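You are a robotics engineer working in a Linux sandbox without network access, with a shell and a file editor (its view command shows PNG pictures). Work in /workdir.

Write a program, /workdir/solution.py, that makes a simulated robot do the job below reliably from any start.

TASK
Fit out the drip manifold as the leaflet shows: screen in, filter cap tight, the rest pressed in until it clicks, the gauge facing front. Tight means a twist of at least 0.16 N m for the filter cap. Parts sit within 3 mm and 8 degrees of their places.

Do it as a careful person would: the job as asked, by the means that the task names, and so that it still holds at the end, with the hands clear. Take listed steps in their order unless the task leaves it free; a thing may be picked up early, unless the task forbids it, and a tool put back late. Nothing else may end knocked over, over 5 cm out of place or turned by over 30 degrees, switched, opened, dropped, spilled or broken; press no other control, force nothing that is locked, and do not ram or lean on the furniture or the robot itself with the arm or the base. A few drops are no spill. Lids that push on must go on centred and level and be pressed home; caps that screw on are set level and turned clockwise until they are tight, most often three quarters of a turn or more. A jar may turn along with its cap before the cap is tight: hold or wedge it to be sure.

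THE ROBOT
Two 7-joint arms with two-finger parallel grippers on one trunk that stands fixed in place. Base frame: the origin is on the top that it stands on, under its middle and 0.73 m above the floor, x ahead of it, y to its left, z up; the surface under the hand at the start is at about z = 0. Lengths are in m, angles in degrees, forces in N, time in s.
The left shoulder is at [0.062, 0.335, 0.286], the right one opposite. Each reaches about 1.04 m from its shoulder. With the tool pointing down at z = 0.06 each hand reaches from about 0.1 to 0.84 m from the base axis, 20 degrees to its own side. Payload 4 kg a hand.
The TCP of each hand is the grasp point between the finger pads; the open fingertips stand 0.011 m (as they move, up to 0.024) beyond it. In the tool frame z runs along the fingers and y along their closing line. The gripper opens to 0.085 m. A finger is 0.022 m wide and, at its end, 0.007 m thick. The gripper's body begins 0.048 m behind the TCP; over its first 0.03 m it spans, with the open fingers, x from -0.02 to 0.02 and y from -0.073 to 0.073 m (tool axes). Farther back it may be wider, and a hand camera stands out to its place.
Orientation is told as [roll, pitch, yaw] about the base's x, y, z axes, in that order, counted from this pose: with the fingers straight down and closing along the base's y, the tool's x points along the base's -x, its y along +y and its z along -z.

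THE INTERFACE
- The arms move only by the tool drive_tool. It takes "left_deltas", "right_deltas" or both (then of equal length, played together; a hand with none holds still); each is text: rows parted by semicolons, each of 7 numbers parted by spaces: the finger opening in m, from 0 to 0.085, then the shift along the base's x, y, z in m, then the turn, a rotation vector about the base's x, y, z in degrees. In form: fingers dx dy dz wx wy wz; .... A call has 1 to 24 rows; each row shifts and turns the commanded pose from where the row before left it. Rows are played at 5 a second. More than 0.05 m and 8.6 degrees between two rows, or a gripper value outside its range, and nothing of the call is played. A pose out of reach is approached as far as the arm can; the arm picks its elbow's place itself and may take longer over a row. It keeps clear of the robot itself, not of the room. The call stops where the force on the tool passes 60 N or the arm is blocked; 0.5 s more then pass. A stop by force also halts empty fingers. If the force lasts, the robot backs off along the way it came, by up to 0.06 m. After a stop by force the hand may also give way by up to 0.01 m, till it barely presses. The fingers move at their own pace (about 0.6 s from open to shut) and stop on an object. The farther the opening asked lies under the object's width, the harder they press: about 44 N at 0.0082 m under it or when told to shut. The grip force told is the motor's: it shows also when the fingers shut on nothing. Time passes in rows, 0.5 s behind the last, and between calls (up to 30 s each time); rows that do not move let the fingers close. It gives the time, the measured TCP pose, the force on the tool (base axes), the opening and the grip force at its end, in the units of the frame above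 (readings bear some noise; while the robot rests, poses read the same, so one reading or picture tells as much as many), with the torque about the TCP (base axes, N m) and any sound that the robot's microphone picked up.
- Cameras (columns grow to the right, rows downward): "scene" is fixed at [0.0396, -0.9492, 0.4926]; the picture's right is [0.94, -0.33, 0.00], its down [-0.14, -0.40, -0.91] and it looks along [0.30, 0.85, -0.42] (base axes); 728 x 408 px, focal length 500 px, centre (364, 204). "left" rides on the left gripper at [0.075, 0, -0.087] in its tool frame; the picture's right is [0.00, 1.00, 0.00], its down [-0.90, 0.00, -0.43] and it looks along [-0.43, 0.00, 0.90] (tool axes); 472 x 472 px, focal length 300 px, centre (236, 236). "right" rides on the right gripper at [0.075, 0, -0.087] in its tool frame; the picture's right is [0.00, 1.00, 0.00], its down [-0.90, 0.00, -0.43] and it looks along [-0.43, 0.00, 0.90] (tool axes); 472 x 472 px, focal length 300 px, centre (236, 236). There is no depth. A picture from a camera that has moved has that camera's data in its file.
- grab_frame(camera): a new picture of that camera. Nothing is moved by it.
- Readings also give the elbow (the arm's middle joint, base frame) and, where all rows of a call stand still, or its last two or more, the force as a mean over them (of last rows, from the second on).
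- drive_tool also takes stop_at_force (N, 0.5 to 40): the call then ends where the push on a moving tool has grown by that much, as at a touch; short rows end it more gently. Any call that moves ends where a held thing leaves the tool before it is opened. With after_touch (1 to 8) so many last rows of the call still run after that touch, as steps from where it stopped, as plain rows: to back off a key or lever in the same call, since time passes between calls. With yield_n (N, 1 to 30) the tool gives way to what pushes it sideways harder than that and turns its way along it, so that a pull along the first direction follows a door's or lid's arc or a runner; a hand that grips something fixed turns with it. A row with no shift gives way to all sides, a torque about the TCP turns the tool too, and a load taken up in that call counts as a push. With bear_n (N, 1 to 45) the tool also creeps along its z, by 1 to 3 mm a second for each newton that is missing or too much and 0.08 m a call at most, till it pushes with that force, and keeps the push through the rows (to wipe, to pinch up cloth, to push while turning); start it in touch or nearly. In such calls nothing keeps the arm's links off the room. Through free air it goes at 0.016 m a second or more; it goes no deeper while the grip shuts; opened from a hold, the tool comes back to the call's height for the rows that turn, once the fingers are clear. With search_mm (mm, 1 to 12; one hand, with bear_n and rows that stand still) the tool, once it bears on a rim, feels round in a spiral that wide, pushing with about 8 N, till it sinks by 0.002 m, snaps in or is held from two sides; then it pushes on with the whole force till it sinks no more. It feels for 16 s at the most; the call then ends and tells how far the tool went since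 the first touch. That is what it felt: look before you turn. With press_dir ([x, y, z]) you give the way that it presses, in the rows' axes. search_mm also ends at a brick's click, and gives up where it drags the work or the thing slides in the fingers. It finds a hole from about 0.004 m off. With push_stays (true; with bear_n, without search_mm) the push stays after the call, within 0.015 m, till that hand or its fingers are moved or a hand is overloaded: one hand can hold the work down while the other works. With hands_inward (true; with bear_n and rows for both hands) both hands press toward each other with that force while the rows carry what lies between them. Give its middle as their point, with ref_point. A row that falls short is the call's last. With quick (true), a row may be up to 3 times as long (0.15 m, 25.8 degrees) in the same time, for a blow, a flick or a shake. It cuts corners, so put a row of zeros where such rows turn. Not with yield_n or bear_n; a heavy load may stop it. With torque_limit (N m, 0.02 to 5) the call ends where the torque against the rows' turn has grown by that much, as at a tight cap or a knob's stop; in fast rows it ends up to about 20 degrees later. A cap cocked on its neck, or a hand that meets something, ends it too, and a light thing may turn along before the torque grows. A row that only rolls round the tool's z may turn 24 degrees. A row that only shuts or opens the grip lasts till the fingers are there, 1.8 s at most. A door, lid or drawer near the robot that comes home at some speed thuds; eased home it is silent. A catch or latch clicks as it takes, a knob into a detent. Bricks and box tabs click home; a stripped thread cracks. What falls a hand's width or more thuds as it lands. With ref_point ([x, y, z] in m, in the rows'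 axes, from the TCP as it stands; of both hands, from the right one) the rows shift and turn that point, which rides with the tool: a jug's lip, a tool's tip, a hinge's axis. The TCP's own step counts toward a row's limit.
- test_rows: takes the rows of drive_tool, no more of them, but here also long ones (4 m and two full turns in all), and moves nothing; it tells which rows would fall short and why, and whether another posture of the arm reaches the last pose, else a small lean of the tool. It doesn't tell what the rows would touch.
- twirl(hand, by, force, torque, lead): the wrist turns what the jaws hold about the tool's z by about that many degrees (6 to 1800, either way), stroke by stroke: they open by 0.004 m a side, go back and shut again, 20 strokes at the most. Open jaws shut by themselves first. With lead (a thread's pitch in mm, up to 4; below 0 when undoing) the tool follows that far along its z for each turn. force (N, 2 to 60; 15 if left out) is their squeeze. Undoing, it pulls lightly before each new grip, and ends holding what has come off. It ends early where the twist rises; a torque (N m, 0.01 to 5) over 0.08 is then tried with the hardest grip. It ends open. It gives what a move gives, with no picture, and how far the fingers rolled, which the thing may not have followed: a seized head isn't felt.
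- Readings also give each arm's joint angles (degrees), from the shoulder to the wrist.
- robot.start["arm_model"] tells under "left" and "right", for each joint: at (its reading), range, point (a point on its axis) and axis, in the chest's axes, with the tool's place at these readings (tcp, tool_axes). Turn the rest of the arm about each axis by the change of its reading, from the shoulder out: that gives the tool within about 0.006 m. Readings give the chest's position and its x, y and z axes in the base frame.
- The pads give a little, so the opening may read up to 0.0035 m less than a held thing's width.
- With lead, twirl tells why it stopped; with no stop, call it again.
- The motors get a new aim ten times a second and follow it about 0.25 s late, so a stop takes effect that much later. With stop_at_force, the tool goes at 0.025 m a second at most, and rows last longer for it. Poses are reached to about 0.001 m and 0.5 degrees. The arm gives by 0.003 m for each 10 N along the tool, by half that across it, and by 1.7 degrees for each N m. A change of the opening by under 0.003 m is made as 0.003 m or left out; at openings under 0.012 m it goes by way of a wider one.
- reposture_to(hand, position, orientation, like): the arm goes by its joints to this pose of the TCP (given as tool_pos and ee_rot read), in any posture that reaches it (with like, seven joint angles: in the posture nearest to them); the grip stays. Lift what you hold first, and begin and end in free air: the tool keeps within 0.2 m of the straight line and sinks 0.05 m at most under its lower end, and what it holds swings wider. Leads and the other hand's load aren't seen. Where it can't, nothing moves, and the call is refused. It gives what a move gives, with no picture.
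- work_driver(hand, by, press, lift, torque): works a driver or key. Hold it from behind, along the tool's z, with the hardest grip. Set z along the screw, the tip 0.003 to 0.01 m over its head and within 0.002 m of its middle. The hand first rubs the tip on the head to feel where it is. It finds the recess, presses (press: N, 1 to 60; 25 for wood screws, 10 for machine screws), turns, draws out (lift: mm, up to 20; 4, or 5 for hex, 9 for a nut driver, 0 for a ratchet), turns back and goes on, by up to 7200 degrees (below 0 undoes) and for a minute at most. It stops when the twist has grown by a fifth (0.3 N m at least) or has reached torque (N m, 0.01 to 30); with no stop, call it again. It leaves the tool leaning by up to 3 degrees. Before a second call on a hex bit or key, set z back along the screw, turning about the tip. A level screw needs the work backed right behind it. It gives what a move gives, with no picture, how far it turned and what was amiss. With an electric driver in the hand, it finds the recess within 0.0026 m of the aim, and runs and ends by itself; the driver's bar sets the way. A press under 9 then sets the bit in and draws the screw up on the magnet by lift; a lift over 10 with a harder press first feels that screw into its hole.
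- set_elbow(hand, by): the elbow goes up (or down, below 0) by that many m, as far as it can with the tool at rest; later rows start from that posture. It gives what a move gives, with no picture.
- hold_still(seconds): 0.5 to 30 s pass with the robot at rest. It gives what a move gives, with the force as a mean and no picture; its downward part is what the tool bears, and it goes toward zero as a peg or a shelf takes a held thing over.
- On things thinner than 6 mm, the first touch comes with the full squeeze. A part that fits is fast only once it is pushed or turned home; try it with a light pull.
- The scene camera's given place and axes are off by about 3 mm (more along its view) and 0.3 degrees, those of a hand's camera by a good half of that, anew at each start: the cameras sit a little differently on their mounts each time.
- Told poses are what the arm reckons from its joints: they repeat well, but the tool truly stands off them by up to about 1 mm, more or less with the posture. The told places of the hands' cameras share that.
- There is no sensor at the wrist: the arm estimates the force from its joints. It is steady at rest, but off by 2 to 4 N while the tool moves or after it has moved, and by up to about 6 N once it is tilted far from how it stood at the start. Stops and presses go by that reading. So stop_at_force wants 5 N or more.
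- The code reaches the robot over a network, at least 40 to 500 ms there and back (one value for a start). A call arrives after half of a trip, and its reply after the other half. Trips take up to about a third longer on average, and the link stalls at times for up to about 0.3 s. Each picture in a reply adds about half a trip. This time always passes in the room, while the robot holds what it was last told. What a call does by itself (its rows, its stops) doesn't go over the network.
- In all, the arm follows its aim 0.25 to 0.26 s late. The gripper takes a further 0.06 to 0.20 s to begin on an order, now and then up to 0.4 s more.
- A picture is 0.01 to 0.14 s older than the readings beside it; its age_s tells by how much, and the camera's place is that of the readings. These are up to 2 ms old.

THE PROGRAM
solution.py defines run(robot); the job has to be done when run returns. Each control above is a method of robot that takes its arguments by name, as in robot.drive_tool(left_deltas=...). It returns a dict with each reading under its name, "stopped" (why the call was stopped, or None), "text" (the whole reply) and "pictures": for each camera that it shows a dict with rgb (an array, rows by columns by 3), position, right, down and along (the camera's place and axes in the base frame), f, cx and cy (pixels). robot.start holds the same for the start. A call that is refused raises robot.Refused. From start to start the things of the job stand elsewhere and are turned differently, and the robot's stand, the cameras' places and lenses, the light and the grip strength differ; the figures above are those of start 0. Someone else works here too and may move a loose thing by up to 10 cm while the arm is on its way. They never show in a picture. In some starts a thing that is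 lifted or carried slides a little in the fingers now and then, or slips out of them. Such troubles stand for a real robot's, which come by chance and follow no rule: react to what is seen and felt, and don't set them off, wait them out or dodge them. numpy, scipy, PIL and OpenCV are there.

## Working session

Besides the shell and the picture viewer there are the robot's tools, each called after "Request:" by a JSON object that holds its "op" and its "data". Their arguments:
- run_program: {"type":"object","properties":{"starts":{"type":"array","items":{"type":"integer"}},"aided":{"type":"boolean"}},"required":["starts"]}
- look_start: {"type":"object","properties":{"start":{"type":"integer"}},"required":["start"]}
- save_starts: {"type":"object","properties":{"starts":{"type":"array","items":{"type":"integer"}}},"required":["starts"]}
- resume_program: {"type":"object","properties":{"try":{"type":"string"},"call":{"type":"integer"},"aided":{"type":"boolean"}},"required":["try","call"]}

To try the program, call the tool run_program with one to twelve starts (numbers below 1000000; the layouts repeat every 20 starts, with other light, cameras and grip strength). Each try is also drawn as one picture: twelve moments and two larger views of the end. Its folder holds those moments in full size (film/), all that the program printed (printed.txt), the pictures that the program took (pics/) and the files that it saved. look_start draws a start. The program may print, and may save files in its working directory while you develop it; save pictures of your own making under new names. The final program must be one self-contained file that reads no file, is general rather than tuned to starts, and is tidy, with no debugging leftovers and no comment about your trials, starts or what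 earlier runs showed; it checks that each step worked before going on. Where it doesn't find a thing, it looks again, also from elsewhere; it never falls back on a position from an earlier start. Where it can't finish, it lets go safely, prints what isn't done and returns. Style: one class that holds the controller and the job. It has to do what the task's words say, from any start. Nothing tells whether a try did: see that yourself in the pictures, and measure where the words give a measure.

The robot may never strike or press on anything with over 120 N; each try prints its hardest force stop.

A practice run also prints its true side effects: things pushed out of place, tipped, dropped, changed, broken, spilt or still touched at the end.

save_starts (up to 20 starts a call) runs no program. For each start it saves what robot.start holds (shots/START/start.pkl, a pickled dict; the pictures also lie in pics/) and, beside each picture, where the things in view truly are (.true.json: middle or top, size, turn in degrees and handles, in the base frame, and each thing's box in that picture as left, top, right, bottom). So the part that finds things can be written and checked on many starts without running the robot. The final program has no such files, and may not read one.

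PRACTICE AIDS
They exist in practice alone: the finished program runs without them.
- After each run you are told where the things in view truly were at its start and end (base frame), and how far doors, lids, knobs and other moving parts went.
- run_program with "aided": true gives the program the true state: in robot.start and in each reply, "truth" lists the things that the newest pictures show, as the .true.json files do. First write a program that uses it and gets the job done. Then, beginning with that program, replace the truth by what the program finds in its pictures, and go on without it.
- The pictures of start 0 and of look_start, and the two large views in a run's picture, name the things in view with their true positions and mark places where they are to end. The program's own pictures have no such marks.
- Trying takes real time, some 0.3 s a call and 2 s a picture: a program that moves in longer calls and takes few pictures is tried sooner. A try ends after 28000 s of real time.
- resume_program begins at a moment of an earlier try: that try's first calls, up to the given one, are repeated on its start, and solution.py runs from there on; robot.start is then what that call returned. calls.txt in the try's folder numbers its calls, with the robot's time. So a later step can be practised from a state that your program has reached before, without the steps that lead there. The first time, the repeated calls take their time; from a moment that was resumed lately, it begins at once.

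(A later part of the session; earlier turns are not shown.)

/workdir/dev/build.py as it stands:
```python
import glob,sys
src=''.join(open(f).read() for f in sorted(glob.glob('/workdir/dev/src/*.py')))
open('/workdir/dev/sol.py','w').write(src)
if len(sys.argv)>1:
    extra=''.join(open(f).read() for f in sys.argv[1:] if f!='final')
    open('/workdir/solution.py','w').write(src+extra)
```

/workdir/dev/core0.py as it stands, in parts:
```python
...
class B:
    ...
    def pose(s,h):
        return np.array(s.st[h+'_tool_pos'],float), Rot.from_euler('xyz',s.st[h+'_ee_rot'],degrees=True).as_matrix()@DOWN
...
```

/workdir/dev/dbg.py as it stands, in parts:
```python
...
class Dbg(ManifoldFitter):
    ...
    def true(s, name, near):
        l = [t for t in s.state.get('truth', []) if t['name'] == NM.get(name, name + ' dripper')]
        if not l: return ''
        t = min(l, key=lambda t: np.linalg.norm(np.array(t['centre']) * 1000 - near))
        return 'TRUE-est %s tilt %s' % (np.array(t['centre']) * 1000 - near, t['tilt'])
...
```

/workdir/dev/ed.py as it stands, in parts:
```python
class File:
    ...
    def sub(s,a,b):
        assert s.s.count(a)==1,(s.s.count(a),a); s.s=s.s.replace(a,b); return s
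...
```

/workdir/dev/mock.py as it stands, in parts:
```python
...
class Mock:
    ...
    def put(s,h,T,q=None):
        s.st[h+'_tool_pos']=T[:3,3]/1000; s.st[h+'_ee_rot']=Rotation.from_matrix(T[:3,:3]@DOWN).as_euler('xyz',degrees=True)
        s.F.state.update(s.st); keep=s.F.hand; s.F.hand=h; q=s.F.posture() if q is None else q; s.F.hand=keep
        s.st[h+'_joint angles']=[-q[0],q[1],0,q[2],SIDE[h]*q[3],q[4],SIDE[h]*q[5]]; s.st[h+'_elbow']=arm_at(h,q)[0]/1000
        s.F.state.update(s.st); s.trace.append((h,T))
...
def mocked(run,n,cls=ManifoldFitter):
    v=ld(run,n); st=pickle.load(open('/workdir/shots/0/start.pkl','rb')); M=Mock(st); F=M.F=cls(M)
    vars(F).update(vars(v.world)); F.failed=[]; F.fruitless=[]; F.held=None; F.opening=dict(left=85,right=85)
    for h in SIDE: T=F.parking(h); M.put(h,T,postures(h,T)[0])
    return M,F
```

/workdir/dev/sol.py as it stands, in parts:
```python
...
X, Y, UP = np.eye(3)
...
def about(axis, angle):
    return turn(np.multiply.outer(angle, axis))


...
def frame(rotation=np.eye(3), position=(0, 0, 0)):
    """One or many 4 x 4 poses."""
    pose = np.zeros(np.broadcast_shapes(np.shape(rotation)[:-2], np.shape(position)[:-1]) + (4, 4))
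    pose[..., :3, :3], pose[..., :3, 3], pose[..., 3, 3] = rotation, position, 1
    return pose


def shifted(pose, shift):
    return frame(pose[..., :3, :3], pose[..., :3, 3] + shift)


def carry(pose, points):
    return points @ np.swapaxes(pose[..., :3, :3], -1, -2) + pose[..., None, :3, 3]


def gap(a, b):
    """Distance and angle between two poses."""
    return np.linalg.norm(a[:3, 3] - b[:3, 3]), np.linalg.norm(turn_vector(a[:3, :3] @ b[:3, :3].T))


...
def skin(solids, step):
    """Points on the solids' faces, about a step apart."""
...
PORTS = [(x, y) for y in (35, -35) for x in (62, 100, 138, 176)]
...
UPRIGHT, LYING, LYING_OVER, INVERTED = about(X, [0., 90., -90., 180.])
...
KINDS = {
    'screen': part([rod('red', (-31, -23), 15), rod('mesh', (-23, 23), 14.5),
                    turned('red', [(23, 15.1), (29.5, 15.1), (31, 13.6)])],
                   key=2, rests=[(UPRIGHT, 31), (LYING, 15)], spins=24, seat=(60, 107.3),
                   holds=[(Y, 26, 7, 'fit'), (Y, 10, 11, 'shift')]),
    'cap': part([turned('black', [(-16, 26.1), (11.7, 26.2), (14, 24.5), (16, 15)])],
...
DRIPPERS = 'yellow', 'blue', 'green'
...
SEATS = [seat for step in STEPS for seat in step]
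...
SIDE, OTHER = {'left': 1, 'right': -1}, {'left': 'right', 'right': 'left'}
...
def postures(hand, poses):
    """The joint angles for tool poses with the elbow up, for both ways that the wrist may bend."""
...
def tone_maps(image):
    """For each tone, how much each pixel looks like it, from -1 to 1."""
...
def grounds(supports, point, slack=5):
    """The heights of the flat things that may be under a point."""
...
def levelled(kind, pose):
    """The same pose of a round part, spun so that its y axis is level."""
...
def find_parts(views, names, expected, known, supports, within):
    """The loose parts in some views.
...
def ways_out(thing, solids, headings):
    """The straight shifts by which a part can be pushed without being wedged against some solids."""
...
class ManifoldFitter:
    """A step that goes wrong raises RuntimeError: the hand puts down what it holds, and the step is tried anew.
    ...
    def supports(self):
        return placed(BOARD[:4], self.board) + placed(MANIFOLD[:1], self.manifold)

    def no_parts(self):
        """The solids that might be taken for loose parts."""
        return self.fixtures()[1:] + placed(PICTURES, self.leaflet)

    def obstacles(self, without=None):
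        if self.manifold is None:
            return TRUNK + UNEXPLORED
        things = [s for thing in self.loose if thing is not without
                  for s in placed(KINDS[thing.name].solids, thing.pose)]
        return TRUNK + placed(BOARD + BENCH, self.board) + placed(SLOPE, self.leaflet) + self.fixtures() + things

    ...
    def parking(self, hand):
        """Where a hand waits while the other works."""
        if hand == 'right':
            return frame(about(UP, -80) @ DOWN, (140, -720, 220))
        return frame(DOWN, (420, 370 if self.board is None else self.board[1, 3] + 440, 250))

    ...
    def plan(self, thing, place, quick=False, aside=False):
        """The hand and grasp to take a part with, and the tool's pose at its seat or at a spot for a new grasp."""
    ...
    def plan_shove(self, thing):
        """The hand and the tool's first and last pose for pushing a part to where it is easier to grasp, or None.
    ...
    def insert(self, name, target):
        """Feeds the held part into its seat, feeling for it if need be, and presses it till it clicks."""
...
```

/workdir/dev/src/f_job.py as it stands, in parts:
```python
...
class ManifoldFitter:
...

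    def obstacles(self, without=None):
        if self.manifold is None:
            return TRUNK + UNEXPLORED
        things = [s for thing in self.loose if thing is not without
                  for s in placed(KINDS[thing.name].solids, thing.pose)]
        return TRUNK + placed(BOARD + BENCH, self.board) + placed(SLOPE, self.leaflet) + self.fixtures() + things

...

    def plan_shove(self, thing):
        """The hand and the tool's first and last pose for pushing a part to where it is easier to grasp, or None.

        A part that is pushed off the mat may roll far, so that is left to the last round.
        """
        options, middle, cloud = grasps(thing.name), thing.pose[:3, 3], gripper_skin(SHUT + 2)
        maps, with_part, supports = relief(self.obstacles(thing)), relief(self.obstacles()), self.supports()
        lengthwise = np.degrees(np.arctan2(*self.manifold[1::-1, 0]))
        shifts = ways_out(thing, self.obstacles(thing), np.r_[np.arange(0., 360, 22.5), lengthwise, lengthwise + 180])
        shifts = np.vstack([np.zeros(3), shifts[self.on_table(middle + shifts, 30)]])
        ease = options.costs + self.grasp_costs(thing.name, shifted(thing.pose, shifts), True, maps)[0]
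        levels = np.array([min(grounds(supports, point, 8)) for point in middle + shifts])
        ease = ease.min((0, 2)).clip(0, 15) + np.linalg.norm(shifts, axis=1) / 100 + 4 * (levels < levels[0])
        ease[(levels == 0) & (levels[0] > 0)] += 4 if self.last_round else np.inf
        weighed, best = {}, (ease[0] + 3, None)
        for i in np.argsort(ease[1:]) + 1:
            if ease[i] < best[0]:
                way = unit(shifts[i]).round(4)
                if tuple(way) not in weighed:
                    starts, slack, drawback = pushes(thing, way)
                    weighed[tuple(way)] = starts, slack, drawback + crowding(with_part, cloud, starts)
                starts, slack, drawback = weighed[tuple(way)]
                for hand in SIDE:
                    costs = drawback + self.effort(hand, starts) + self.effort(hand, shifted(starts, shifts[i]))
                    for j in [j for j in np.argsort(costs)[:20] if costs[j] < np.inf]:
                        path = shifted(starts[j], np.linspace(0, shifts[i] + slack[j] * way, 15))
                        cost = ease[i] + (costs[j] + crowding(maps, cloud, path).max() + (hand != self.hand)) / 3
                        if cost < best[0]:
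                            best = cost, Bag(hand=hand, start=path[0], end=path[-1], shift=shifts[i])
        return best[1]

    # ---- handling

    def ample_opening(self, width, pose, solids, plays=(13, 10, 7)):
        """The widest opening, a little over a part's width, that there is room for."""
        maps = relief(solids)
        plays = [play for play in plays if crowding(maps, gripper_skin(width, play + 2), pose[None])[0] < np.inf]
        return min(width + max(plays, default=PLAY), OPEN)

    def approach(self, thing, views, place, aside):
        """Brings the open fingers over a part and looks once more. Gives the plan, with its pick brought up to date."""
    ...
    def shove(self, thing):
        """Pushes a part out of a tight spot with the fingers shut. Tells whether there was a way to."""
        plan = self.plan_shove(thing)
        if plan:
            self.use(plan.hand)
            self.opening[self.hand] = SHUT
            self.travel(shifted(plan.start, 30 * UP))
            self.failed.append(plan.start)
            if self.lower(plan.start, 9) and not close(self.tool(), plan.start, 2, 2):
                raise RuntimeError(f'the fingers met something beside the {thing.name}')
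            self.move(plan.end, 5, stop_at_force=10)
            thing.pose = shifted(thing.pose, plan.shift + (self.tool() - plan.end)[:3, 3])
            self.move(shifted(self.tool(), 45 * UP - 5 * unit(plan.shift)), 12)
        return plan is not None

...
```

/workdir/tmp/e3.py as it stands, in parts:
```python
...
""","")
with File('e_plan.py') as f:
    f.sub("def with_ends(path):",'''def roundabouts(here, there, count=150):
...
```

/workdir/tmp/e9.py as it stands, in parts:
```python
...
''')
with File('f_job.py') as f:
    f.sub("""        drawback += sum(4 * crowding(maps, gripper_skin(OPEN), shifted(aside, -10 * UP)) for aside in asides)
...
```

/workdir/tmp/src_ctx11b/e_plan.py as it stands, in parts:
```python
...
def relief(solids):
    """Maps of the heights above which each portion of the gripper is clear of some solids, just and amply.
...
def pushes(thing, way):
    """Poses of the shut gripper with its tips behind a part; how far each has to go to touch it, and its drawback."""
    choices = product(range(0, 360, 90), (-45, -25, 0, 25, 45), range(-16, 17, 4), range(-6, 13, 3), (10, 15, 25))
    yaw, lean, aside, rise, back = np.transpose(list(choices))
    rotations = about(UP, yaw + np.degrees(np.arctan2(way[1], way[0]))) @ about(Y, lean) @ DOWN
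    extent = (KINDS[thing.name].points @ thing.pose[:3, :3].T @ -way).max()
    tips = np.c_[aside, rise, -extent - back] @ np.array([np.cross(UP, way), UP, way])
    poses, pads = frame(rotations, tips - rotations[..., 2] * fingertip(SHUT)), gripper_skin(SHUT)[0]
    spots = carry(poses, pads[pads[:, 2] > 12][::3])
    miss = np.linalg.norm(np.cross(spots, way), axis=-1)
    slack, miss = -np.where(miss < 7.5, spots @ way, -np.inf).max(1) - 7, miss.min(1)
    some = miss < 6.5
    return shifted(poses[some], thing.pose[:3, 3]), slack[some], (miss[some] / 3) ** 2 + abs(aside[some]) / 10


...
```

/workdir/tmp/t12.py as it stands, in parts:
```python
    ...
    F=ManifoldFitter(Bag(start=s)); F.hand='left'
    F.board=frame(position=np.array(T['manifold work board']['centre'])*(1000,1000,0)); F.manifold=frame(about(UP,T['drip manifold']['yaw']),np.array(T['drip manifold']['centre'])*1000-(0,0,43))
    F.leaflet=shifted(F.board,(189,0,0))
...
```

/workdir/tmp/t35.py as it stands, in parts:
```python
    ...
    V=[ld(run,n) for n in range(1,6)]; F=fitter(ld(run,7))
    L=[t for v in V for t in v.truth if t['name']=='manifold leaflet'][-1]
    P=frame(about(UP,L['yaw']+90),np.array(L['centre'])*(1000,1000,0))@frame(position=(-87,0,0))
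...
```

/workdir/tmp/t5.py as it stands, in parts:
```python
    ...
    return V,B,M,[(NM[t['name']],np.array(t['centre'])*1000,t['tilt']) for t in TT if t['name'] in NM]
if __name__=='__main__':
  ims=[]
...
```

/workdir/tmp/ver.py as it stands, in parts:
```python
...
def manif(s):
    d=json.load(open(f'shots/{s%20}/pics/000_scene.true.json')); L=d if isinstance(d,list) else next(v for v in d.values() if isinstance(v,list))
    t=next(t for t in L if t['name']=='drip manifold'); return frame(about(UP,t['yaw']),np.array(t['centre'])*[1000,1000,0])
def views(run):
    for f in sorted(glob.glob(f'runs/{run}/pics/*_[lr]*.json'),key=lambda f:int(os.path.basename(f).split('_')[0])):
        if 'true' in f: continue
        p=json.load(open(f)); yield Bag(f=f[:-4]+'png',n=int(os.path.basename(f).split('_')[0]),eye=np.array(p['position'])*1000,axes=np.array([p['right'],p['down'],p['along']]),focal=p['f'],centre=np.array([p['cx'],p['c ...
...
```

View /workdir/tmp/a.png

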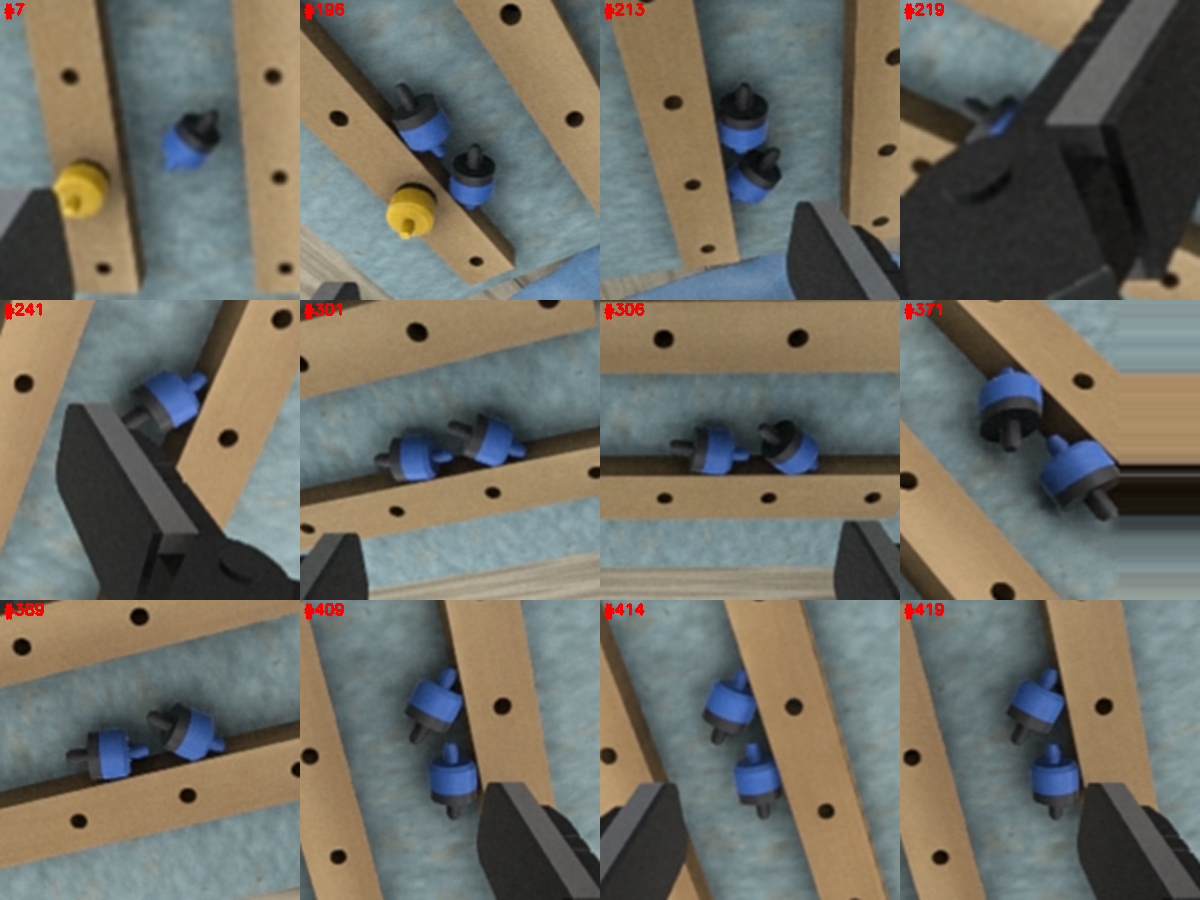

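```bash
cd /workdir; python3 dev/build.py >/dev/null; cat > tmp/t90.py <<'E'
import sys; sys.path.insert(0,'dev'); sys.argv=['x','031']
exec(open('tmp/ver.py').read().split('pre=')[0])
from mock import *
def world(s,fitted=SEATS[:4]):
    d=json.load(open(f'shots/{s%20}/pics/000_scene.true.json')); L=d if isinstance(d,list) else next(v for v in d.values() if isinstance(v,list))
    c=lambda n:np.array(next(t for t in L if t['name']==n)['centre'])*[1000,1000,0]
    st=pickle.load(open('/workdir/shots/0/start.pkl','rb')); M=Mock(st); F=M.F=ManifoldFitter(M)
    F.board=frame(position=c('manifold work board')); F.manifold=manif(s); F.leaflet=frame(position=c('manifold leaflet')-(84,0,0)); F.fitted=list(fitted); F.hand='right'
    for h in SIDE: T=F.parking(h); M.put(h,T,postures(h,T)[0])
    return M,F
def load(run,n,hand):
    v=next(v for v in views(run) if v.n==n); v.image=cv2.imread(v.f)[:,:,::-1].astype('f4'); v.axes=Rotation.from_matrix(v.axes).as_matrix(); v.centre=v.centre-.5; v.hand=hand
    v.tones=tone_maps(v.image); v.free=np.pad(np.ones((464,464)),4).astype('f4'); return v
if __name__=='__main__':
    M,F=world(310); V=[load('031_start310',n,'right') for n in (417,419)]
    P=find_parts(V,['blue'],[],F.no_parts(),F.supports(),lambda p:np.linalg.norm(p-(250,-208,18))<60)
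    F.loose=[Bag(name=p.name,pose=p.pose) for p in P]; pickle.dump(F.loose,open('tmp/blues.pkl','wb'))
    print(F.manifold[:3,3],F.board[:3,3])
    for th in F.loose:
        print(th.pose[:3,3],th.pose[:3,2],F.plan(th,PORTS[1],quick=True).cost,F.plan_shove(th))
        keep=F.loose; F.loose=[th]; p=F.plan_shove(th); print('  alone',F.plan(th,PORTS[1],quick=True).cost,p and p.shift); F.loose=keep
        print('  ways',ways_out(th,F.obstacles(th),np.arange(0.,360,22.5))[:,:2].round().tolist())
E
python3 tmp/t90.py
```

```text
[275. 130.   0.] [325. 130.   0.]
[ 251.79 -226.48   18.5 ] [-0.65 -0.76  0.  ] inf None
  alone 8.004070580360507 [ 22.96 -55.43   0.  ]
  ways [[20.0, 0.0], [18.0, 8.0], [14.0, 14.0], [-0.0, -20.0], [8.0, -18.0], [14.0, -14.0], [18.0, -8.0], [25.0, 25.0], [-0.0, -35.0], [13.0, -32.0], [25.0, -25.0], [-0.0, -60.0], [23.0, -55.0]]
[ 250.29 -192.88   18.5 ] [-0.15 -0.99  0.  ] inf None
  alone 7.808434823368127 [  0. 100.   0.]
  ways [[20.0, 0.0], [18.0, 8.0], [14.0, 14.0], [8.0, 18.0], [0.0, 20.0], [18.0, -8.0], [32.0, 13.0], [25.0, 25.0], [13.0, 32.0], [0.0, 35.0], [32.0, -13.0], [23.0, 55.0], [0.0, 60.0], [0.0, 100.0]]
```

```bash
cd /workdir; cat dev/ed.py; cat dev/build.py; cat > tmp/t91.py <<'E'
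# offline: pairs/triples of touching parts in awkward places.  t91.py SEED N REGION
import sys; A=sys.argv[1:]; sys.path.insert(0,'tmp')
from t90 import *
rng=np.random.default_rng(int(A[0])); N=int(A[1]); region=A[2]; SK={n:skin(KINDS[n].solids,2) for n in ('blue','stopper')}
def depth(n,P,obs):
    pts=carry(P,SK[n]); d=0
    for s in obs:
        if np.linalg.norm(np.clip(P[:3,3],s.points.min(0),s.points.max(0))-P[:3,3])<25: d=max(d,-(pts@s.planes[:,:3].T+s.planes[:,3]).max(1).min())
    return d
def lying(n,p,yaw):
    K=KINDS[n]; return levelled(K,frame(about(UP,yaw)@LYING,np.r_[p[:2],min(max(grounds(F.supports(),np.r_[p[:2],0],0)),18)+K.rests[0][1]+.3]))
def rolled(n,p,yaw,way,obs):
    P=lying(n,p,yaw)
    if depth(n,P,obs)>.4: return None
    for i in range(50):
        Q=shifted(P,way)
        if depth(n,Q,obs)>.4: return P
        P=Q
bad=0; t0=time.time()
for i in range(N):
    s=int(rng.integers(20)); M,F=world(s); B=F.board[:3,3]; F.loose=[]
    while len(F.loose)<(3 if i%4==3 else 2):
        n='blue' if rng.random()<.8 else 'stopper'; obs=F.obstacles()
        if not F.loose:
            p=B+(rng.uniform(-130,15),rng.uniform(-425,-230),0) if region=='racks' else carry(F.manifold,np.array([[rng.uniform(-220,220),rng.uniform(-95,95),0]]))[0]
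            P=rolled(n,p,rng.uniform(0,360),about(UP,rng.uniform(0,360))@X,obs)
        else:
            w=about(UP,rng.uniform(0,360))@X; P=rolled(n,F.loose[-1].pose[:3,3]+40*w,rng.uniform(0,360),-w,obs)
            if P is not None and (gap(P,F.loose[-1].pose)[0]>36 or max(depth(n,shifted(P,5*w),obs[:-2]) for w in (X,-X,Y,-Y))<.5): P=None
        if P is not None: F.loose.append(Bag(name=n,pose=P))
    txt=f"L{s} {[(t.pose[:2,3]-B[:2]).round().tolist() for t in F.loose]} "; cs=[F.plan(t,PORTS[1],quick=True).cost for t in F.loose]; txt+=str(np.round(cs,1))
    if min(cs)>=10:
        ok=min(cs)<np.inf
        for t in F.loose:
            t1=time.time(); p=F.best_shove(t) if hasattr(F,'best_shove') else F.plan_shove(t); ok|=p is not None
            txt+=f" | {'none' if p is None else (p.shift[:2].round().tolist(),round(float((p.start@[0,0,24,1])[2]-t.pose[2,3])),getattr(p,'along',''))} {time.time()-t1:.0f}s"
        bad+=not ok; print(txt,'FAIL'*(not ok),flush=True)
print(region,'bad',bad,'of',N,'%.0fs'%(time.time()-t0))
E
nproc; (for k in 1 2; do OMP_NUM_THREADS=1 timeout 400 python3 tmp/t91.py $k 40 racks > tmp/o_r$k.txt 2>&1 & done; for k in 3 4; do OMP_NUM_THREADS=1 timeout 400 python3 tmp/t91.py $k 40 man > tmp/o_r$k.txt 2>&1 & done; wait); cat tmp/o_r[1-4].txt | cut -c1-200
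```

```text
class File:
    def __init__(s,n): s.p=n if '/' in n else '/workdir/dev/src/'+n; s.s=open(s.p).read()
    def sub(s,a,b):
        assert s.s.count(a)==1,(s.s.count(a),a); s.s=s.s.replace(a,b); return s
    def between(s,a,b,new):
        i=s.s.index(a); j=s.s.index(b,i) if b else len(s.s); s.s=s.s[:i]+new+s.s[j:]; return s
    def __enter__(s): return s
    def __exit__(s,t,*a):
        if t is None: open(s.p,'w').write(s.s)
import glob,sys
src=''.join(open(f).read() for f in sorted(glob.glob('/workdir/dev/src/*.py')))
open('/workdir/dev/sol.py','w').write(src)
if len(sys.argv)>1:
    extra=''.join(open(f).read() for f in sys.argv[1:] if f!='final')
    open('/workdir/solution.py','w').write(src+extra)
2
L2 [[-46.0, -368.0], [-67.0, -394.0], [-69.0, -372.0]] [inf inf inf] | ([-13.0, 32.0], 12, '') 3s | ([20.0, 0.0], 12, '') 3s | none 2s 
L4 [[-45.0, -304.0], [-46.0, -279.0]] [inf inf] | none 4s | none 3s FAIL
L12 [[-76.0, -295.0], [-67.0, -274.0]] [inf inf] | none 3s | ([0.0, 60.0], 0, '') 4s 
L11 [[-74.0, -341.0], [-74.0, -317.0], [-73.0, -288.0]] [inf inf inf] | none 3s | none 1s | none 3s FAIL
L10 [[-82.0, -437.0], [-66.0, -425.0]] [inf inf] | none 4s | ([18.0, -8.0], 9, '') 3s 
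L1 [[-69.0, -385.0], [-62.0, -407.0]] [inf inf] | ([13.0, 32.0], 12, '') 3s | ([-14.0, -14.0], 9, '') 2s 
L12 [[-75.0, -339.0], [-61.0, -315.0], [-64.0, -291.0]] [inf inf inf] | ([-0.0, -35.0], 9, '') 2s | ([19.0, -5.0], 12, '') 2s | ([19.0, -5.0], 9, '') 5s 
L7 [[-48.0, -372.0], [-48.0, -395.0]] [inf inf] | none 3s | none 3s FAIL
L6 [[7.0, -258.0], [9.0, -242.0]] [inf inf] | none 8s | ([35.0, 0.0], 3, '') 5s 
L0 [[-51.0, -358.0], [-49.0, -336.0]] [inf inf] | none 4s | none 3s FAIL
L18 [[-75.0, -375.0], [-67.0, -357.0]] [inf inf] | none 2s | ([-0.0, 35.0], -3, '') 3s 
L10 [[-28.0, -231.0], [-42.0, -247.0], [-52.0, -219.0]] [inf inf inf] | none 4s | none 4s | ([18.0, 8.0], 9, '') 3s 
L6 [[-70.0, -350.0], [-64.0, -373.0]] [inf inf] | none 3s | ([-13.0, -32.0], 12, '') 3s 
L8 [[-45.0, -410.0], [-48.0, -387.0], [-66.0, -409.0]] [inf inf inf] | none 1s | none 3s | ([-8.0, 18.0], 6, '') 1s 
L0 [[-34.0, -433.0], [-53.0, -420.0], [-55.0, -393.0]] [inf inf inf] | ([220.0, 0.0], 12, '') 4s | ([-100.0, 0.0], 9, '') 1s | ([8.0, 18.0], 12, '') 3s 
L2 [[-71.0, -368.0], [-69.0, -347.0]] [inf inf] | none 3s | ([20.0, 0.0], 12, '') 4s 
L0 [[-79.0, -416.0], [-60.0, -415.0]] [inf inf] | none 3s | none 4s FAIL
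L19 [[7.0, -238.0], [24.0, -224.0], [-10.0, -219.0]] [ inf 10.2  inf] | none 4s | ([0.0, 20.0], 3, '') 7s | none 2s 
L14 [[-119.0, -233.0], [-126.0, -261.0], [-138.0, -244.0]] [inf inf inf] | ([60.0, 0.0], 0, '') 5s | none 3s | ([0.0, 60.0], 6, '') 8s 
L11 [[-42.0, -400.0], [-46.0, -375.0]] [inf inf] | none 2s | none 4s FAIL
L4 [[-77.0, -387.0], [-78.0, -417.0], [-60.0, -417.0]] [inf inf inf] | none 3s | none 1s | none 3s FAIL
racks bad 7 of 40 233s
L16 [[-75.0, -303.0], [-71.0, -322.0]] [inf inf] | none 5s | none 3s FAIL
L5 [[-47.0, -278.0], [-47.0, -259.0]] [inf inf] | none 4s | none 3s FAIL
L0 [[-74.0, -294.0], [-73.0, -275.0]] [inf inf] | none 4s | none 3s FAIL
L3 [[5.0, -456.0], [19.0, -464.0]] [inf inf] | ([-8.0, 18.0], 9, '') 4s | none 5s 
L1 [[-73.0, -311.0], [-73.0, -337.0]] [inf inf] | none 3s | none 3s FAIL
L5 [[-51.0, -302.0], [-59.0, -282.0]] [inf inf] | none 3s | ([8.0, 18.0], 9, '') 2s 
L1 [[-50.0, -386.0], [-50.0, -405.0]] [inf inf] | none 4s | none 2s FAIL
L2 [[-77.0, -313.0], [-72.0, -295.0]] [inf inf] | none 3s | ([14.0, -14.0], 12, '') 4s 
L15 [[-70.0, -333.0], [-61.0, -309.0], [-59.0, -280.0]] [inf inf inf] | ([13.0, -32.0], 12, '') 2s | ([14.0, -14.0], 12, '') 2s | ([-8.0, 18.0], 9, '') 2s 
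L2 [[-75.0, -311.0], [-70.0, -344.0]] [inf inf] | none 3s | ([14.0, 14.0], 12, '') 3s 
L11 [[-72.0, -339.0], [-68.0, -320.0]] [inf inf] | none 3s | none 4s FAIL
L14 [[-78.0, -422.0], [-55.0, -424.0], [-61.0, -406.0]] [inf inf inf] | none 1s | none 3s | ([-14.0, 14.0], 9, '') 3s 
L18 [[-126.0, -316.0], [-130.0, -335.0]] [inf inf] | none 4s | none 4s FAIL
L4 [[-45.0, -378.0], [-50.0, -400.0]] [inf inf] | none 3s | ([8.0, -18.0], 9, '') 2s 
L10 [[10.0, -370.0], [15.0, -390.0]] [inf inf] | none 6s | ([20.0, 0.0], 12, '') 5s 
L6 [[-72.0, -364.0], [-65.0, -379.0]] [inf inf] | none 4s | ([18.0, 8.0], 12, '') 3s 
L12 [[-51.0, -376.0], [-53.0, -403.0]] [inf inf] | none 4s | ([8.0, -18.0], 9, '') 1s 
L5 [[-70.0, -244.0], [-60.0, -264.0], [-55.0, -297.0]] [inf inf inf] | ([8.0, 18.0], 12, '') 2s | ([14.0, 14.0], 9, '') 1s | ([8.0, -18.0], 12, '') 2s 
L13 [[-46.0, -301.0], [-56.0, -320.0]] [inf inf] | none 3s | ([-14.0, 14.0], 9, '') 5s 
L18 [[-42.0, -328.0], [-48.0, -350.0]] [inf inf] | none 3s | ([0.0, -20.0], -6, '') 4s 
L15 [[-50.0, -267.0], [-61.0, -244.0], [-32.0, -225.0]] [inf inf inf] | ([8.0, 18.0], 6, '') 3s | ([8.0, 18.0], 12, '') 3s | ([60.0, 0.0], 3, '') 2s 
L19 [[-49.0, -327.0], [-53.0, -304.0]] [inf inf] | none 3s | ([8.0, 18.0], 9, '') 3s 
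L11 [[-74.0, -384.0], [-68.0, -409.0]] [inf inf] | none 3s | ([18.0, 8.0], 9, '') 2s 
L16 [[-75.0, -306.0], [-68.0, -323.0]] [inf inf] | none 3s | ([14.0, 14.0], 6, '') 4s 
L13 [[-50.0, -311.0], [-52.0, -290.0]] [inf inf] | none 4s | ([8.0, 18.0], 9, '') 2s 
L2 [[-45.0, -344.0], [-50.0, -314.0], [-55.0, -293.0]] [inf inf inf] | none 2s | none 1s | ([8.0, 18.0], 6, '') 3s 
racks bad 7 of 40 243s
L16 [[-69.0, -117.0], [-57.0, -98.0]] [inf inf] | none 4s | none 4s FAIL
L1 [[-101.0, -229.0], [-78.0, -229.0]] [inf inf] | none 4s | ([-0.0, 20.0], 9, '') 5s 
L18 [[-27.0, 104.0], [-14.0, 87.0]] [inf inf] | none 7s | none 9s FAIL
L5 [[-104.0, -21.0], [-126.0, -26.0], [-127.0, -48.0]] [inf inf inf] | ([-0.0, 60.0], 3, '') 4s | none 6s | none 5s 
L19 [[-46.0, -48.0], [-42.0, -79.0]] [inf inf] | none 2s | none 5s FAIL
L7 [[-98.0, 137.0], [-79.0, 140.0]] [inf inf] | none 4s | none 6s FAIL
L9 [[92.0, 56.0], [64.0, 49.0]] [inf inf] | none 3s | none 4s FAIL
L17 [[-68.0, 105.0], [-89.0, 80.0], [-77.0, 51.0]] [inf inf inf] | none 5s | none 4s | ([14.0, -14.0], -3, '') 6s 
L5 [[-69.0, -49.0], [-60.0, -80.0]] [inf inf] | none 1s | none 4s FAIL
L12 [[-128.0, 22.0], [-108.0, 40.0]] [inf inf] | none 16s | ([-42.0, 42.0], 9, '') 11s 
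L11 [[-20.0, -225.0], [3.0, -220.0]] [inf inf] | none 3s | ([0.0, -35.0], 3, '') 6s 
L17 [[-12.0, 74.0], [-5.0, 54.0]] [inf inf] | none 6s | ([-18.0, -8.0], 0, '') 8s 
L1 [[-28.0, -93.0], [-34.0, -67.0], [-2.0, -53.0]] [inf inf inf] | none 8s | none 3s | none 7s FAIL
L2 [[-43.0, -80.0], [-73.0, -98.0]] [inf inf] | ([0.0, 20.0], 0, '') 9s | none 7s 
L6 [[-97.0, -141.0], [-74.0, -129.0]] [inf inf] | none 17s | none 6s FAIL
L19 [[-80.0, 61.0], [-79.0, 36.0]] [inf inf] | none 4s | none 3s FAIL
L17 [[-37.0, -9.0], [-14.0, -10.0], [-19.0, 11.0]] [inf inf inf] | none 2s | none 2s | none 3s FAIL
L18 [[-69.0, -113.0], [-101.0, -105.0]] [inf inf] | ([-0.0, -20.0], 0, '') 2s | ([-0.0, -20.0], 0, '') 3s 
L6 [[-70.0, 108.0], [-68.0, 128.0]] [inf inf] | none 3s | none 4s FAIL
L10 [[-69.0, -102.0], [-49.0, -82.0]] [inf inf] | none 1s | ([0.0, 20.0], 0, '') 2s 
L14 [[1.0, -236.0], [-25.0, -220.0], [-33.0, -200.0]] [inf inf inf] | ([23.0, -55.0], 9, '') 4s | none 1s | ([-18.0, 8.0], 3, '') 2s 
L9 [[89.0, 106.0], [97.0, 118.0]] [inf inf] | ([-100.0, 0.0], 3, '') 2s | ([-55.0, 23.0], 3, '') 4s 
L7 [[9.0, 138.0], [-25.0, 129.0]] [inf inf] | none 1s | none 4s FAIL
L17 [[-69.0, -104.0], [-50.0, -83.0]] [inf inf] | none 1s | ([0.0, 20.0], 0, '') 2s 
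L12 [[-162.0, -25.0], [-179.0, -48.0], [-158.0, -56.0]] [inf inf inf] | none 1s | ([-8.0, 18.0], 0, '') 2s | none 4s 
L18 [[-100.0, -97.0], [-103.0, -121.0]] [inf inf] | none 8s | ([0.0, -20.0], 3, '') 3s 
L15 [[-2.0, -12.0], [18.0, -2.0]] [inf inf] | ([0.0, 60.0], 3, '') 2s | ([42.0, -42.0], 12, '') 5s 
L16 [[-38.0, -168.0], [-7.0, -178.0]] [inf inf] | ([0.0, -20.0], 0, '') 2s | none 3s 
L5 [[-63.0, 184.0], [-78.0, 199.0], [-96.0, 192.0]] [inf inf inf] | ([23.0, 55.0], 3, '') 3s | none 9s | ([-0.0, 35.0], 3, '') 5s 
L1 [[-21.0, -11.0], [-8.0, 13.0]] [inf inf] | none 1s | ([0.0, 35.0], -3, '') 4s 
L2 [[-98.0, -114.0], [-70.0, -114.0]] [inf inf] | ([0.0, 20.0], -6, '') 3s | ([-0.0, -20.0], 0, '') 2s 
L10 [[-33.0, -62.0], [-7.0, -65.0]] [inf inf] | none 2s | none 3s FAIL
L6 [[-66.0, 110.0], [-33.0, 109.0]] [inf inf] | none 3s | none 3s FAIL
L8 [[-39.0, -154.0], [-59.0, -132.0], [-49.0, -112.0]] [inf inf inf] | none 2s | none 1s | none 2s FAIL
man bad 15 of 40 382s
L14 [[-21.0, 58.0], [-8.0, 73.0]] [inf inf] | none 4s | ([0.0, 100.0], 3, '') 6s 
L19 [[-98.0, -53.0], [-119.0, -56.0]] [inf inf] | none 1s | ([-13.0, -32.0], 3, '') 8s 
L1 [[-35.0, -2.0], [-18.0, 20.0], [6.0, 21.0]] [inf inf inf] | none 3s | ([-8.0, 18.0], 6, '') 5s | ([42.0, -42.0], 9, '') 14s 
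L14 [[-94.0, -96.0], [-98.0, -112.0]] [inf inf] | none 18s | none 11s FAIL
L16 [[-26.0, 99.0], [-15.0, 67.0], [-9.0, 47.0]] [inf inf inf] | none 7s | none 4s | none 10s FAIL
L9 [[101.0, 111.0], [82.0, 102.0]] [inf inf] | ([60.0, 0.0], 3, '') 14s | ([-160.0, 0.0], 3, '') 7s 
L17 [[-115.0, -152.0], [-121.0, -128.0]] [inf inf] | none 17s | none 6s FAIL
L14 [[-86.0, -69.0], [-65.0, -63.0]] [inf inf] | none 17s | none 4s FAIL
L14 [[-45.0, -73.0], [-45.0, -100.0], [-33.0, -131.0]] [inf inf inf] | none 3s | none 3s | none 3s FAIL
L15 [[-98.0, -97.0], [-104.0, -67.0]] [inf inf] | none 16s | ([0.0, 100.0], 3, '') 4s 
L19 [[-45.0, -75.0], [-53.0, -93.0]] [inf inf] | none 3s | none 4s FAIL
L12 [[-187.0, 25.0], [-171.0, 40.0], [-197.0, 45.0]] [inf inf inf] | none 1s | ([14.0, -14.0], 0, '') 6s | none 3s 
L12 [[-62.0, -44.0], [-59.0, -22.0]] [inf inf] | none 5s | none 4s FAIL
L2 [[12.0, 215.0], [33.0, 216.0]] [inf inf] | none 1s | none 3s FAIL
L10 [[-99.0, -100.0], [-116.0, -110.0]] [inf inf] | ([0.0, -20.0], 3, '') 1s | ([-0.0, -100.0], 3, '') 5s 
L14 [[-29.0, -172.0], [-7.0, -178.0], [7.0, -156.0]] [inf inf inf] | ([-0.0, -35.0], 3, '') 2s | none 2s | ([0.0, -60.0], 3, '') 6s 
L6 [[-34.0, 33.0], [-27.0, 14.0]] [inf inf] | none 2s | none 3s FAIL
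L2 [[-45.0, -49.0], [-43.0, -77.0], [-48.0, -96.0]] [inf inf inf] | none 1s | none 1s | none 2s FAIL
L3 [[57.0, 202.0], [73.0, 217.0]] [inf inf] | none 8s | none 3s FAIL
L17 [[-69.0, -177.0], [-70.0, -194.0]] [inf inf] | none 1s | none 8s FAIL
L9 [[-49.0, 33.0], [-71.0, 33.0]] [inf inf] | none 1s | none 2s FAIL
L17 [[-67.0, -175.0], [-73.0, -199.0]] [inf inf] | none 7s | ([160.0, 0.0], -3, '') 5s 
L15 [[-90.0, 72.0], [-86.0, 92.0]] [inf inf] | none 8s | ([8.0, 18.0], 3, '') 2s 
L3 [[-71.0, 136.0], [-85.0, 151.0], [-96.0, 134.0]] [inf inf inf] | none 2s | ([-60.0, 0.0], 3, '') 3s | ([-25.0, 25.0], 6, '') 2s 
L15 [[7.0, -169.0], [28.0, -157.0]] [inf inf] | ([0.0, -60.0], 3, '') 3s | ([23.0, -55.0], 0, '') 5s 
L0 [[-57.0, -19.0], [-41.0, -48.0]] [inf inf] | none 4s | none 2s FAIL
L3 [[-117.0, 86.0], [-122.0, 105.0]] [inf inf] | none 1s | ([20.0, 0.0], 3, '') 11s 
L0 [[-42.0, -77.0], [-36.0, -101.0], [-57.0, -119.0]] [inf inf inf] | none 2s | none 1s | none 3s FAIL
L16 [[-42.0, 26.0], [-66.0, 14.0]] [inf inf] | none 5s | none 3s FAIL
```

```bash
cd /workdir; cmp solution.py tmp/solution_v1.py && echo same; diff -r dev/src tmp/src_ctx11b && echo src same
```

```text
same
src same
```

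```bash
cd /workdir/dev; python3 - <<'E'
from ed import File
import glob
print(glob.glob('src/*'))
with File('e_plan.py') as f:
    f.sub("range(-16, 17, 4), range(-6, 13, 3), (10, 15, 25))","range(-16, 17, 4), (-6, -3, 0, 3, 6, 7, 9, 12),\n                      (10, 15, 25))")
    f.sub("np.where(miss < 7.5, spots @ way, -np.inf)","np.where(miss < 7.6, spots @ way, -np.inf)")
    f.sub("some = miss < 6.5","some = miss < (7.5 if thing.name in DRIPPERS else 6.5)")
with File('f_job.py') as f:
    f.sub("def obstacles(self, without=None):","def obstacles(self, *without):")
    f.sub("for thing in self.loose if thing is not without\n","for thing in self.loose if not any(thing is other for other in without)\n")
    f.sub("def plan_shove(self, thing):","def plan_shove(self, thing, *along):")
    f.sub("""        A part that is pushed off the mat may roll far, so that is left to the last round.
""","""        along: neighbours that may be pushed with it. Off the mat a part may roll far: that is left to the last round.
""")
    f.sub("""        maps, with_part, supports = relief(self.obstacles(thing)), relief(self.obstacles()), self.supports()
""","""        solids, supports = self.obstacles(thing, *along), self.supports()
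        maps, with_part = relief(solids), relief(self.obstacles())
""")
    f.sub("ways_out(thing, self.obstacles(thing), np.r_[","ways_out(thing, solids, np.r_[")
    f.sub("weighed, best = {}, (ease[0] + 3, None)","weighed, best = {}, (18 if along else ease[0] + 3, None)")
    f.sub("""        plan = self.plan_shove(thing)
        if plan:
""","""        plan = self.best_shove(thing)
        if plan:
""")
    f.sub("""    # ---- handling
""","""    def best_shove(self, thing):
        \"\"\"A push that moves only the part or, failing that, also the small parts that jam it.\"\"\"
        along = [other for other in self.loose if other is not thing and KINDS[other.name].barbed
                 and abs(other.pose[2, 2]) < .7 and gap(other.pose, thing.pose)[0] < 60]
        return self.plan_shove(thing) or (self.plan_shove(thing, *along) if along else None)

    # ---- handling
""")
E
cd ..; python3 dev/build.py; sed -i 's/,getattr(p,.along.,..))/)/' tmp/t91.py; (OMP_NUM_THREADS=1 timeout 250 python3 tmp/t91.py 1 40 racks > tmp/o_r1.txt 2>&1 & OMP_NUM_THREADS=1 timeout 250 python3 tmp/t91.py 3 40 man > tmp/o_r3.txt 2>&1 & wait); cat tmp/o_r[13].txt | cut -c1-200
```

```text
['src/d_vision.py', 'src/e_plan.py', 'src/a_geometry.py', 'src/c_arm.py', 'src/f_job.py', 'src/b_models.py']
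L2 [[-46.0, -368.0], [-67.0, -394.0], [-69.0, -372.0]] [inf inf inf] | ([-13.0, 32.0], 12) 1s | ([-8.0, -18.0], 12) 1s | ([13.0, -32.0], 6) 3s 
L4 [[-45.0, -304.0], [-46.0, -279.0]] [inf inf] | ([-14.0, -14.0], 12) 1s | ([-14.0, 14.0], 12) 2s 
L12 [[-76.0, -295.0], [-67.0, -274.0]] [inf inf] | ([0.0, 60.0], 3) 3s | ([0.0, 60.0], 0) 1s 
L11 [[-74.0, -341.0], [-74.0, -317.0], [-73.0, -288.0]] [inf inf inf] | ([20.0, 0.0], 12) 1s | ([14.0, -14.0], 7) 2s | ([20.0, 0.0], 7) 1s 
L10 [[-82.0, -437.0], [-66.0, -425.0]] [inf inf] | ([18.0, 8.0], 6) 3s | ([18.0, -8.0], 9) 2s 
L1 [[-69.0, -385.0], [-62.0, -407.0]] [inf inf] | ([14.0, 14.0], 12) 1s | ([-14.0, -14.0], 9) 1s 
L12 [[-75.0, -339.0], [-61.0, -315.0], [-64.0, -291.0]] [inf inf inf] | ([25.0, -25.0], 7) 1s | ([19.0, -5.0], 12) 1s | ([19.0, -5.0], 9) 2s 
L7 [[-48.0, -372.0], [-48.0, -395.0]] [inf inf] | ([-0.0, -35.0], 6) 4s | ([-25.0, -25.0], 12) 1s 
L6 [[7.0, -258.0], [9.0, -242.0]] [inf inf] | ([-0.0, 35.0], -3) 8s | ([35.0, 0.0], 3) 2s 
L0 [[-51.0, -358.0], [-49.0, -336.0]] [inf inf] | ([-18.0, -8.0], 7) 2s | ([-8.0, 18.0], 7) 1s 
L18 [[-75.0, -375.0], [-67.0, -357.0]] [inf inf] | ([13.0, -32.0], 12) 1s | ([14.0, -14.0], 7) 2s 
L10 [[-28.0, -231.0], [-42.0, -247.0], [-52.0, -219.0]] [inf inf inf] | ([0.0, 20.0], 7) 2s | ([0.0, 20.0], 7) 4s | ([18.0, 8.0], 9) 1s 
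L6 [[-70.0, -350.0], [-64.0, -373.0]] [inf inf] | ([13.0, 32.0], 7) 1s | ([-13.0, -32.0], 7) 1s 
L8 [[-45.0, -410.0], [-48.0, -387.0], [-66.0, -409.0]] [inf inf inf] | ([-18.0, 8.0], 3) 2s | ([-14.0, 14.0], 7) 1s | ([-8.0, 18.0], 7) 0s 
L0 [[-34.0, -433.0], [-53.0, -420.0], [-55.0, -393.0]] [inf inf inf] | ([220.0, 0.0], 12) 2s | ([-100.0, 0.0], 9) 1s | ([-14.0, 14.0], 12) 1s 
L2 [[-71.0, -368.0], [-69.0, -347.0]] [inf inf] | ([14.0, -14.0], 12) 1s | ([14.0, 14.0], 12) 1s 
L0 [[-79.0, -416.0], [-60.0, -415.0]] [inf inf] | ([18.0, 8.0], 3) 3s | ([-20.0, 0.0], 0) 3s 
L19 [[7.0, -238.0], [24.0, -224.0], [-10.0, -219.0]] [ inf 10.2  inf] | ([35.0, 0.0], 3) 6s | ([0.0, 20.0], 3) 3s | ([60.0, 0.0], 0) 4s 
L14 [[-119.0, -233.0], [-126.0, -261.0], [-138.0, -244.0]] [inf inf inf] | ([-42.0, 42.0], 7) 3s | ([-0.0, 20.0], 3) 5s | ([0.0, 220.0], 6) 4s 
L11 [[-42.0, -400.0], [-46.0, -375.0]] [inf inf] | ([-13.0, 32.0], 12) 3s | ([-18.0, 8.0], 12) 2s 
L4 [[-77.0, -387.0], [-78.0, -417.0], [-60.0, -417.0]] [inf inf inf] | ([13.0, -32.0], 0) 3s | ([20.0, 0.0], 7) 1s | ([-18.0, 8.0], 9) 3s 
racks bad 0 of 40 139s
L16 [[-69.0, -117.0], [-57.0, -98.0]] [inf inf] | ([0.0, 20.0], 0) 4s | ([0.0, -20.0], 3) 3s 
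L1 [[-101.0, -229.0], [-78.0, -229.0]] [inf inf] | ([-8.0, 18.0], 12) 2s | ([14.0, 14.0], 7) 2s 
L18 [[-27.0, 104.0], [-14.0, 87.0]] [inf inf] | none 7s | ([13.0, 32.0], -3) 7s 
L5 [[-104.0, -21.0], [-126.0, -26.0], [-127.0, -48.0]] [inf inf inf] | ([-0.0, 60.0], 3) 2s | ([-0.0, -20.0], 0) 6s | ([-23.0, 55.0], 9) 5s 
L19 [[-46.0, -48.0], [-42.0, -79.0]] [inf inf] | none 3s | ([0.0, 20.0], 0) 5s 
L7 [[-98.0, 137.0], [-79.0, 140.0]] [inf inf] | ([20.0, 0.0], -3) 5s | ([-18.0, -8.0], -3) 8s 
L9 [[92.0, 56.0], [64.0, 49.0]] [inf inf] | ([-18.0, -8.0], 3) 3s | ([20.0, 0.0], 0) 4s 
L17 [[-68.0, 105.0], [-89.0, 80.0], [-77.0, 51.0]] [inf inf inf] | none 5s | ([-13.0, -32.0], 3) 6s | ([14.0, -14.0], -3) 3s 
L5 [[-69.0, -49.0], [-60.0, -80.0]] [inf inf] | none 2s | ([-0.0, 20.0], 0) 5s 
L12 [[-128.0, 22.0], [-108.0, 40.0]] [inf inf] | none 17s | ([-42.0, 42.0], 9) 5s 
L11 [[-20.0, -225.0], [3.0, -220.0]] [inf inf] | ([20.0, 0.0], 3) 3s | ([0.0, -35.0], 3) 3s 
L17 [[-12.0, 74.0], [-5.0, 54.0]] [inf inf] | ([-0.0, -60.0], -3) 7s | ([-18.0, -8.0], 0) 4s 
L1 [[-28.0, -93.0], [-34.0, -67.0], [-2.0, -53.0]] [inf inf inf] | none 7s | none 3s | none 6s FAIL
L2 [[-43.0, -80.0], [-73.0, -98.0]] [inf inf] | ([0.0, 20.0], 0) 4s | none 6s 
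L6 [[-97.0, -141.0], [-74.0, -129.0]] [inf inf] | none 16s | none 8s FAIL
L19 [[-80.0, 61.0], [-79.0, 36.0]] [inf inf] | ([0.0, -20.0], -3) 7s | ([0.0, 20.0], 6) 7s 
L17 [[-37.0, -9.0], [-14.0, -10.0], [-19.0, 11.0]] [inf inf inf] | none 6s | none 6s | ([-20.0, 0.0], 0) 8s 
L18 [[-69.0, -113.0], [-101.0, -105.0]] [inf inf] | ([-0.0, -20.0], 0) 2s | ([-0.0, -20.0], 0) 3s 
L6 [[-70.0, 108.0], [-68.0, 128.0]] [inf inf] | none 6s | none 8s FAIL
```

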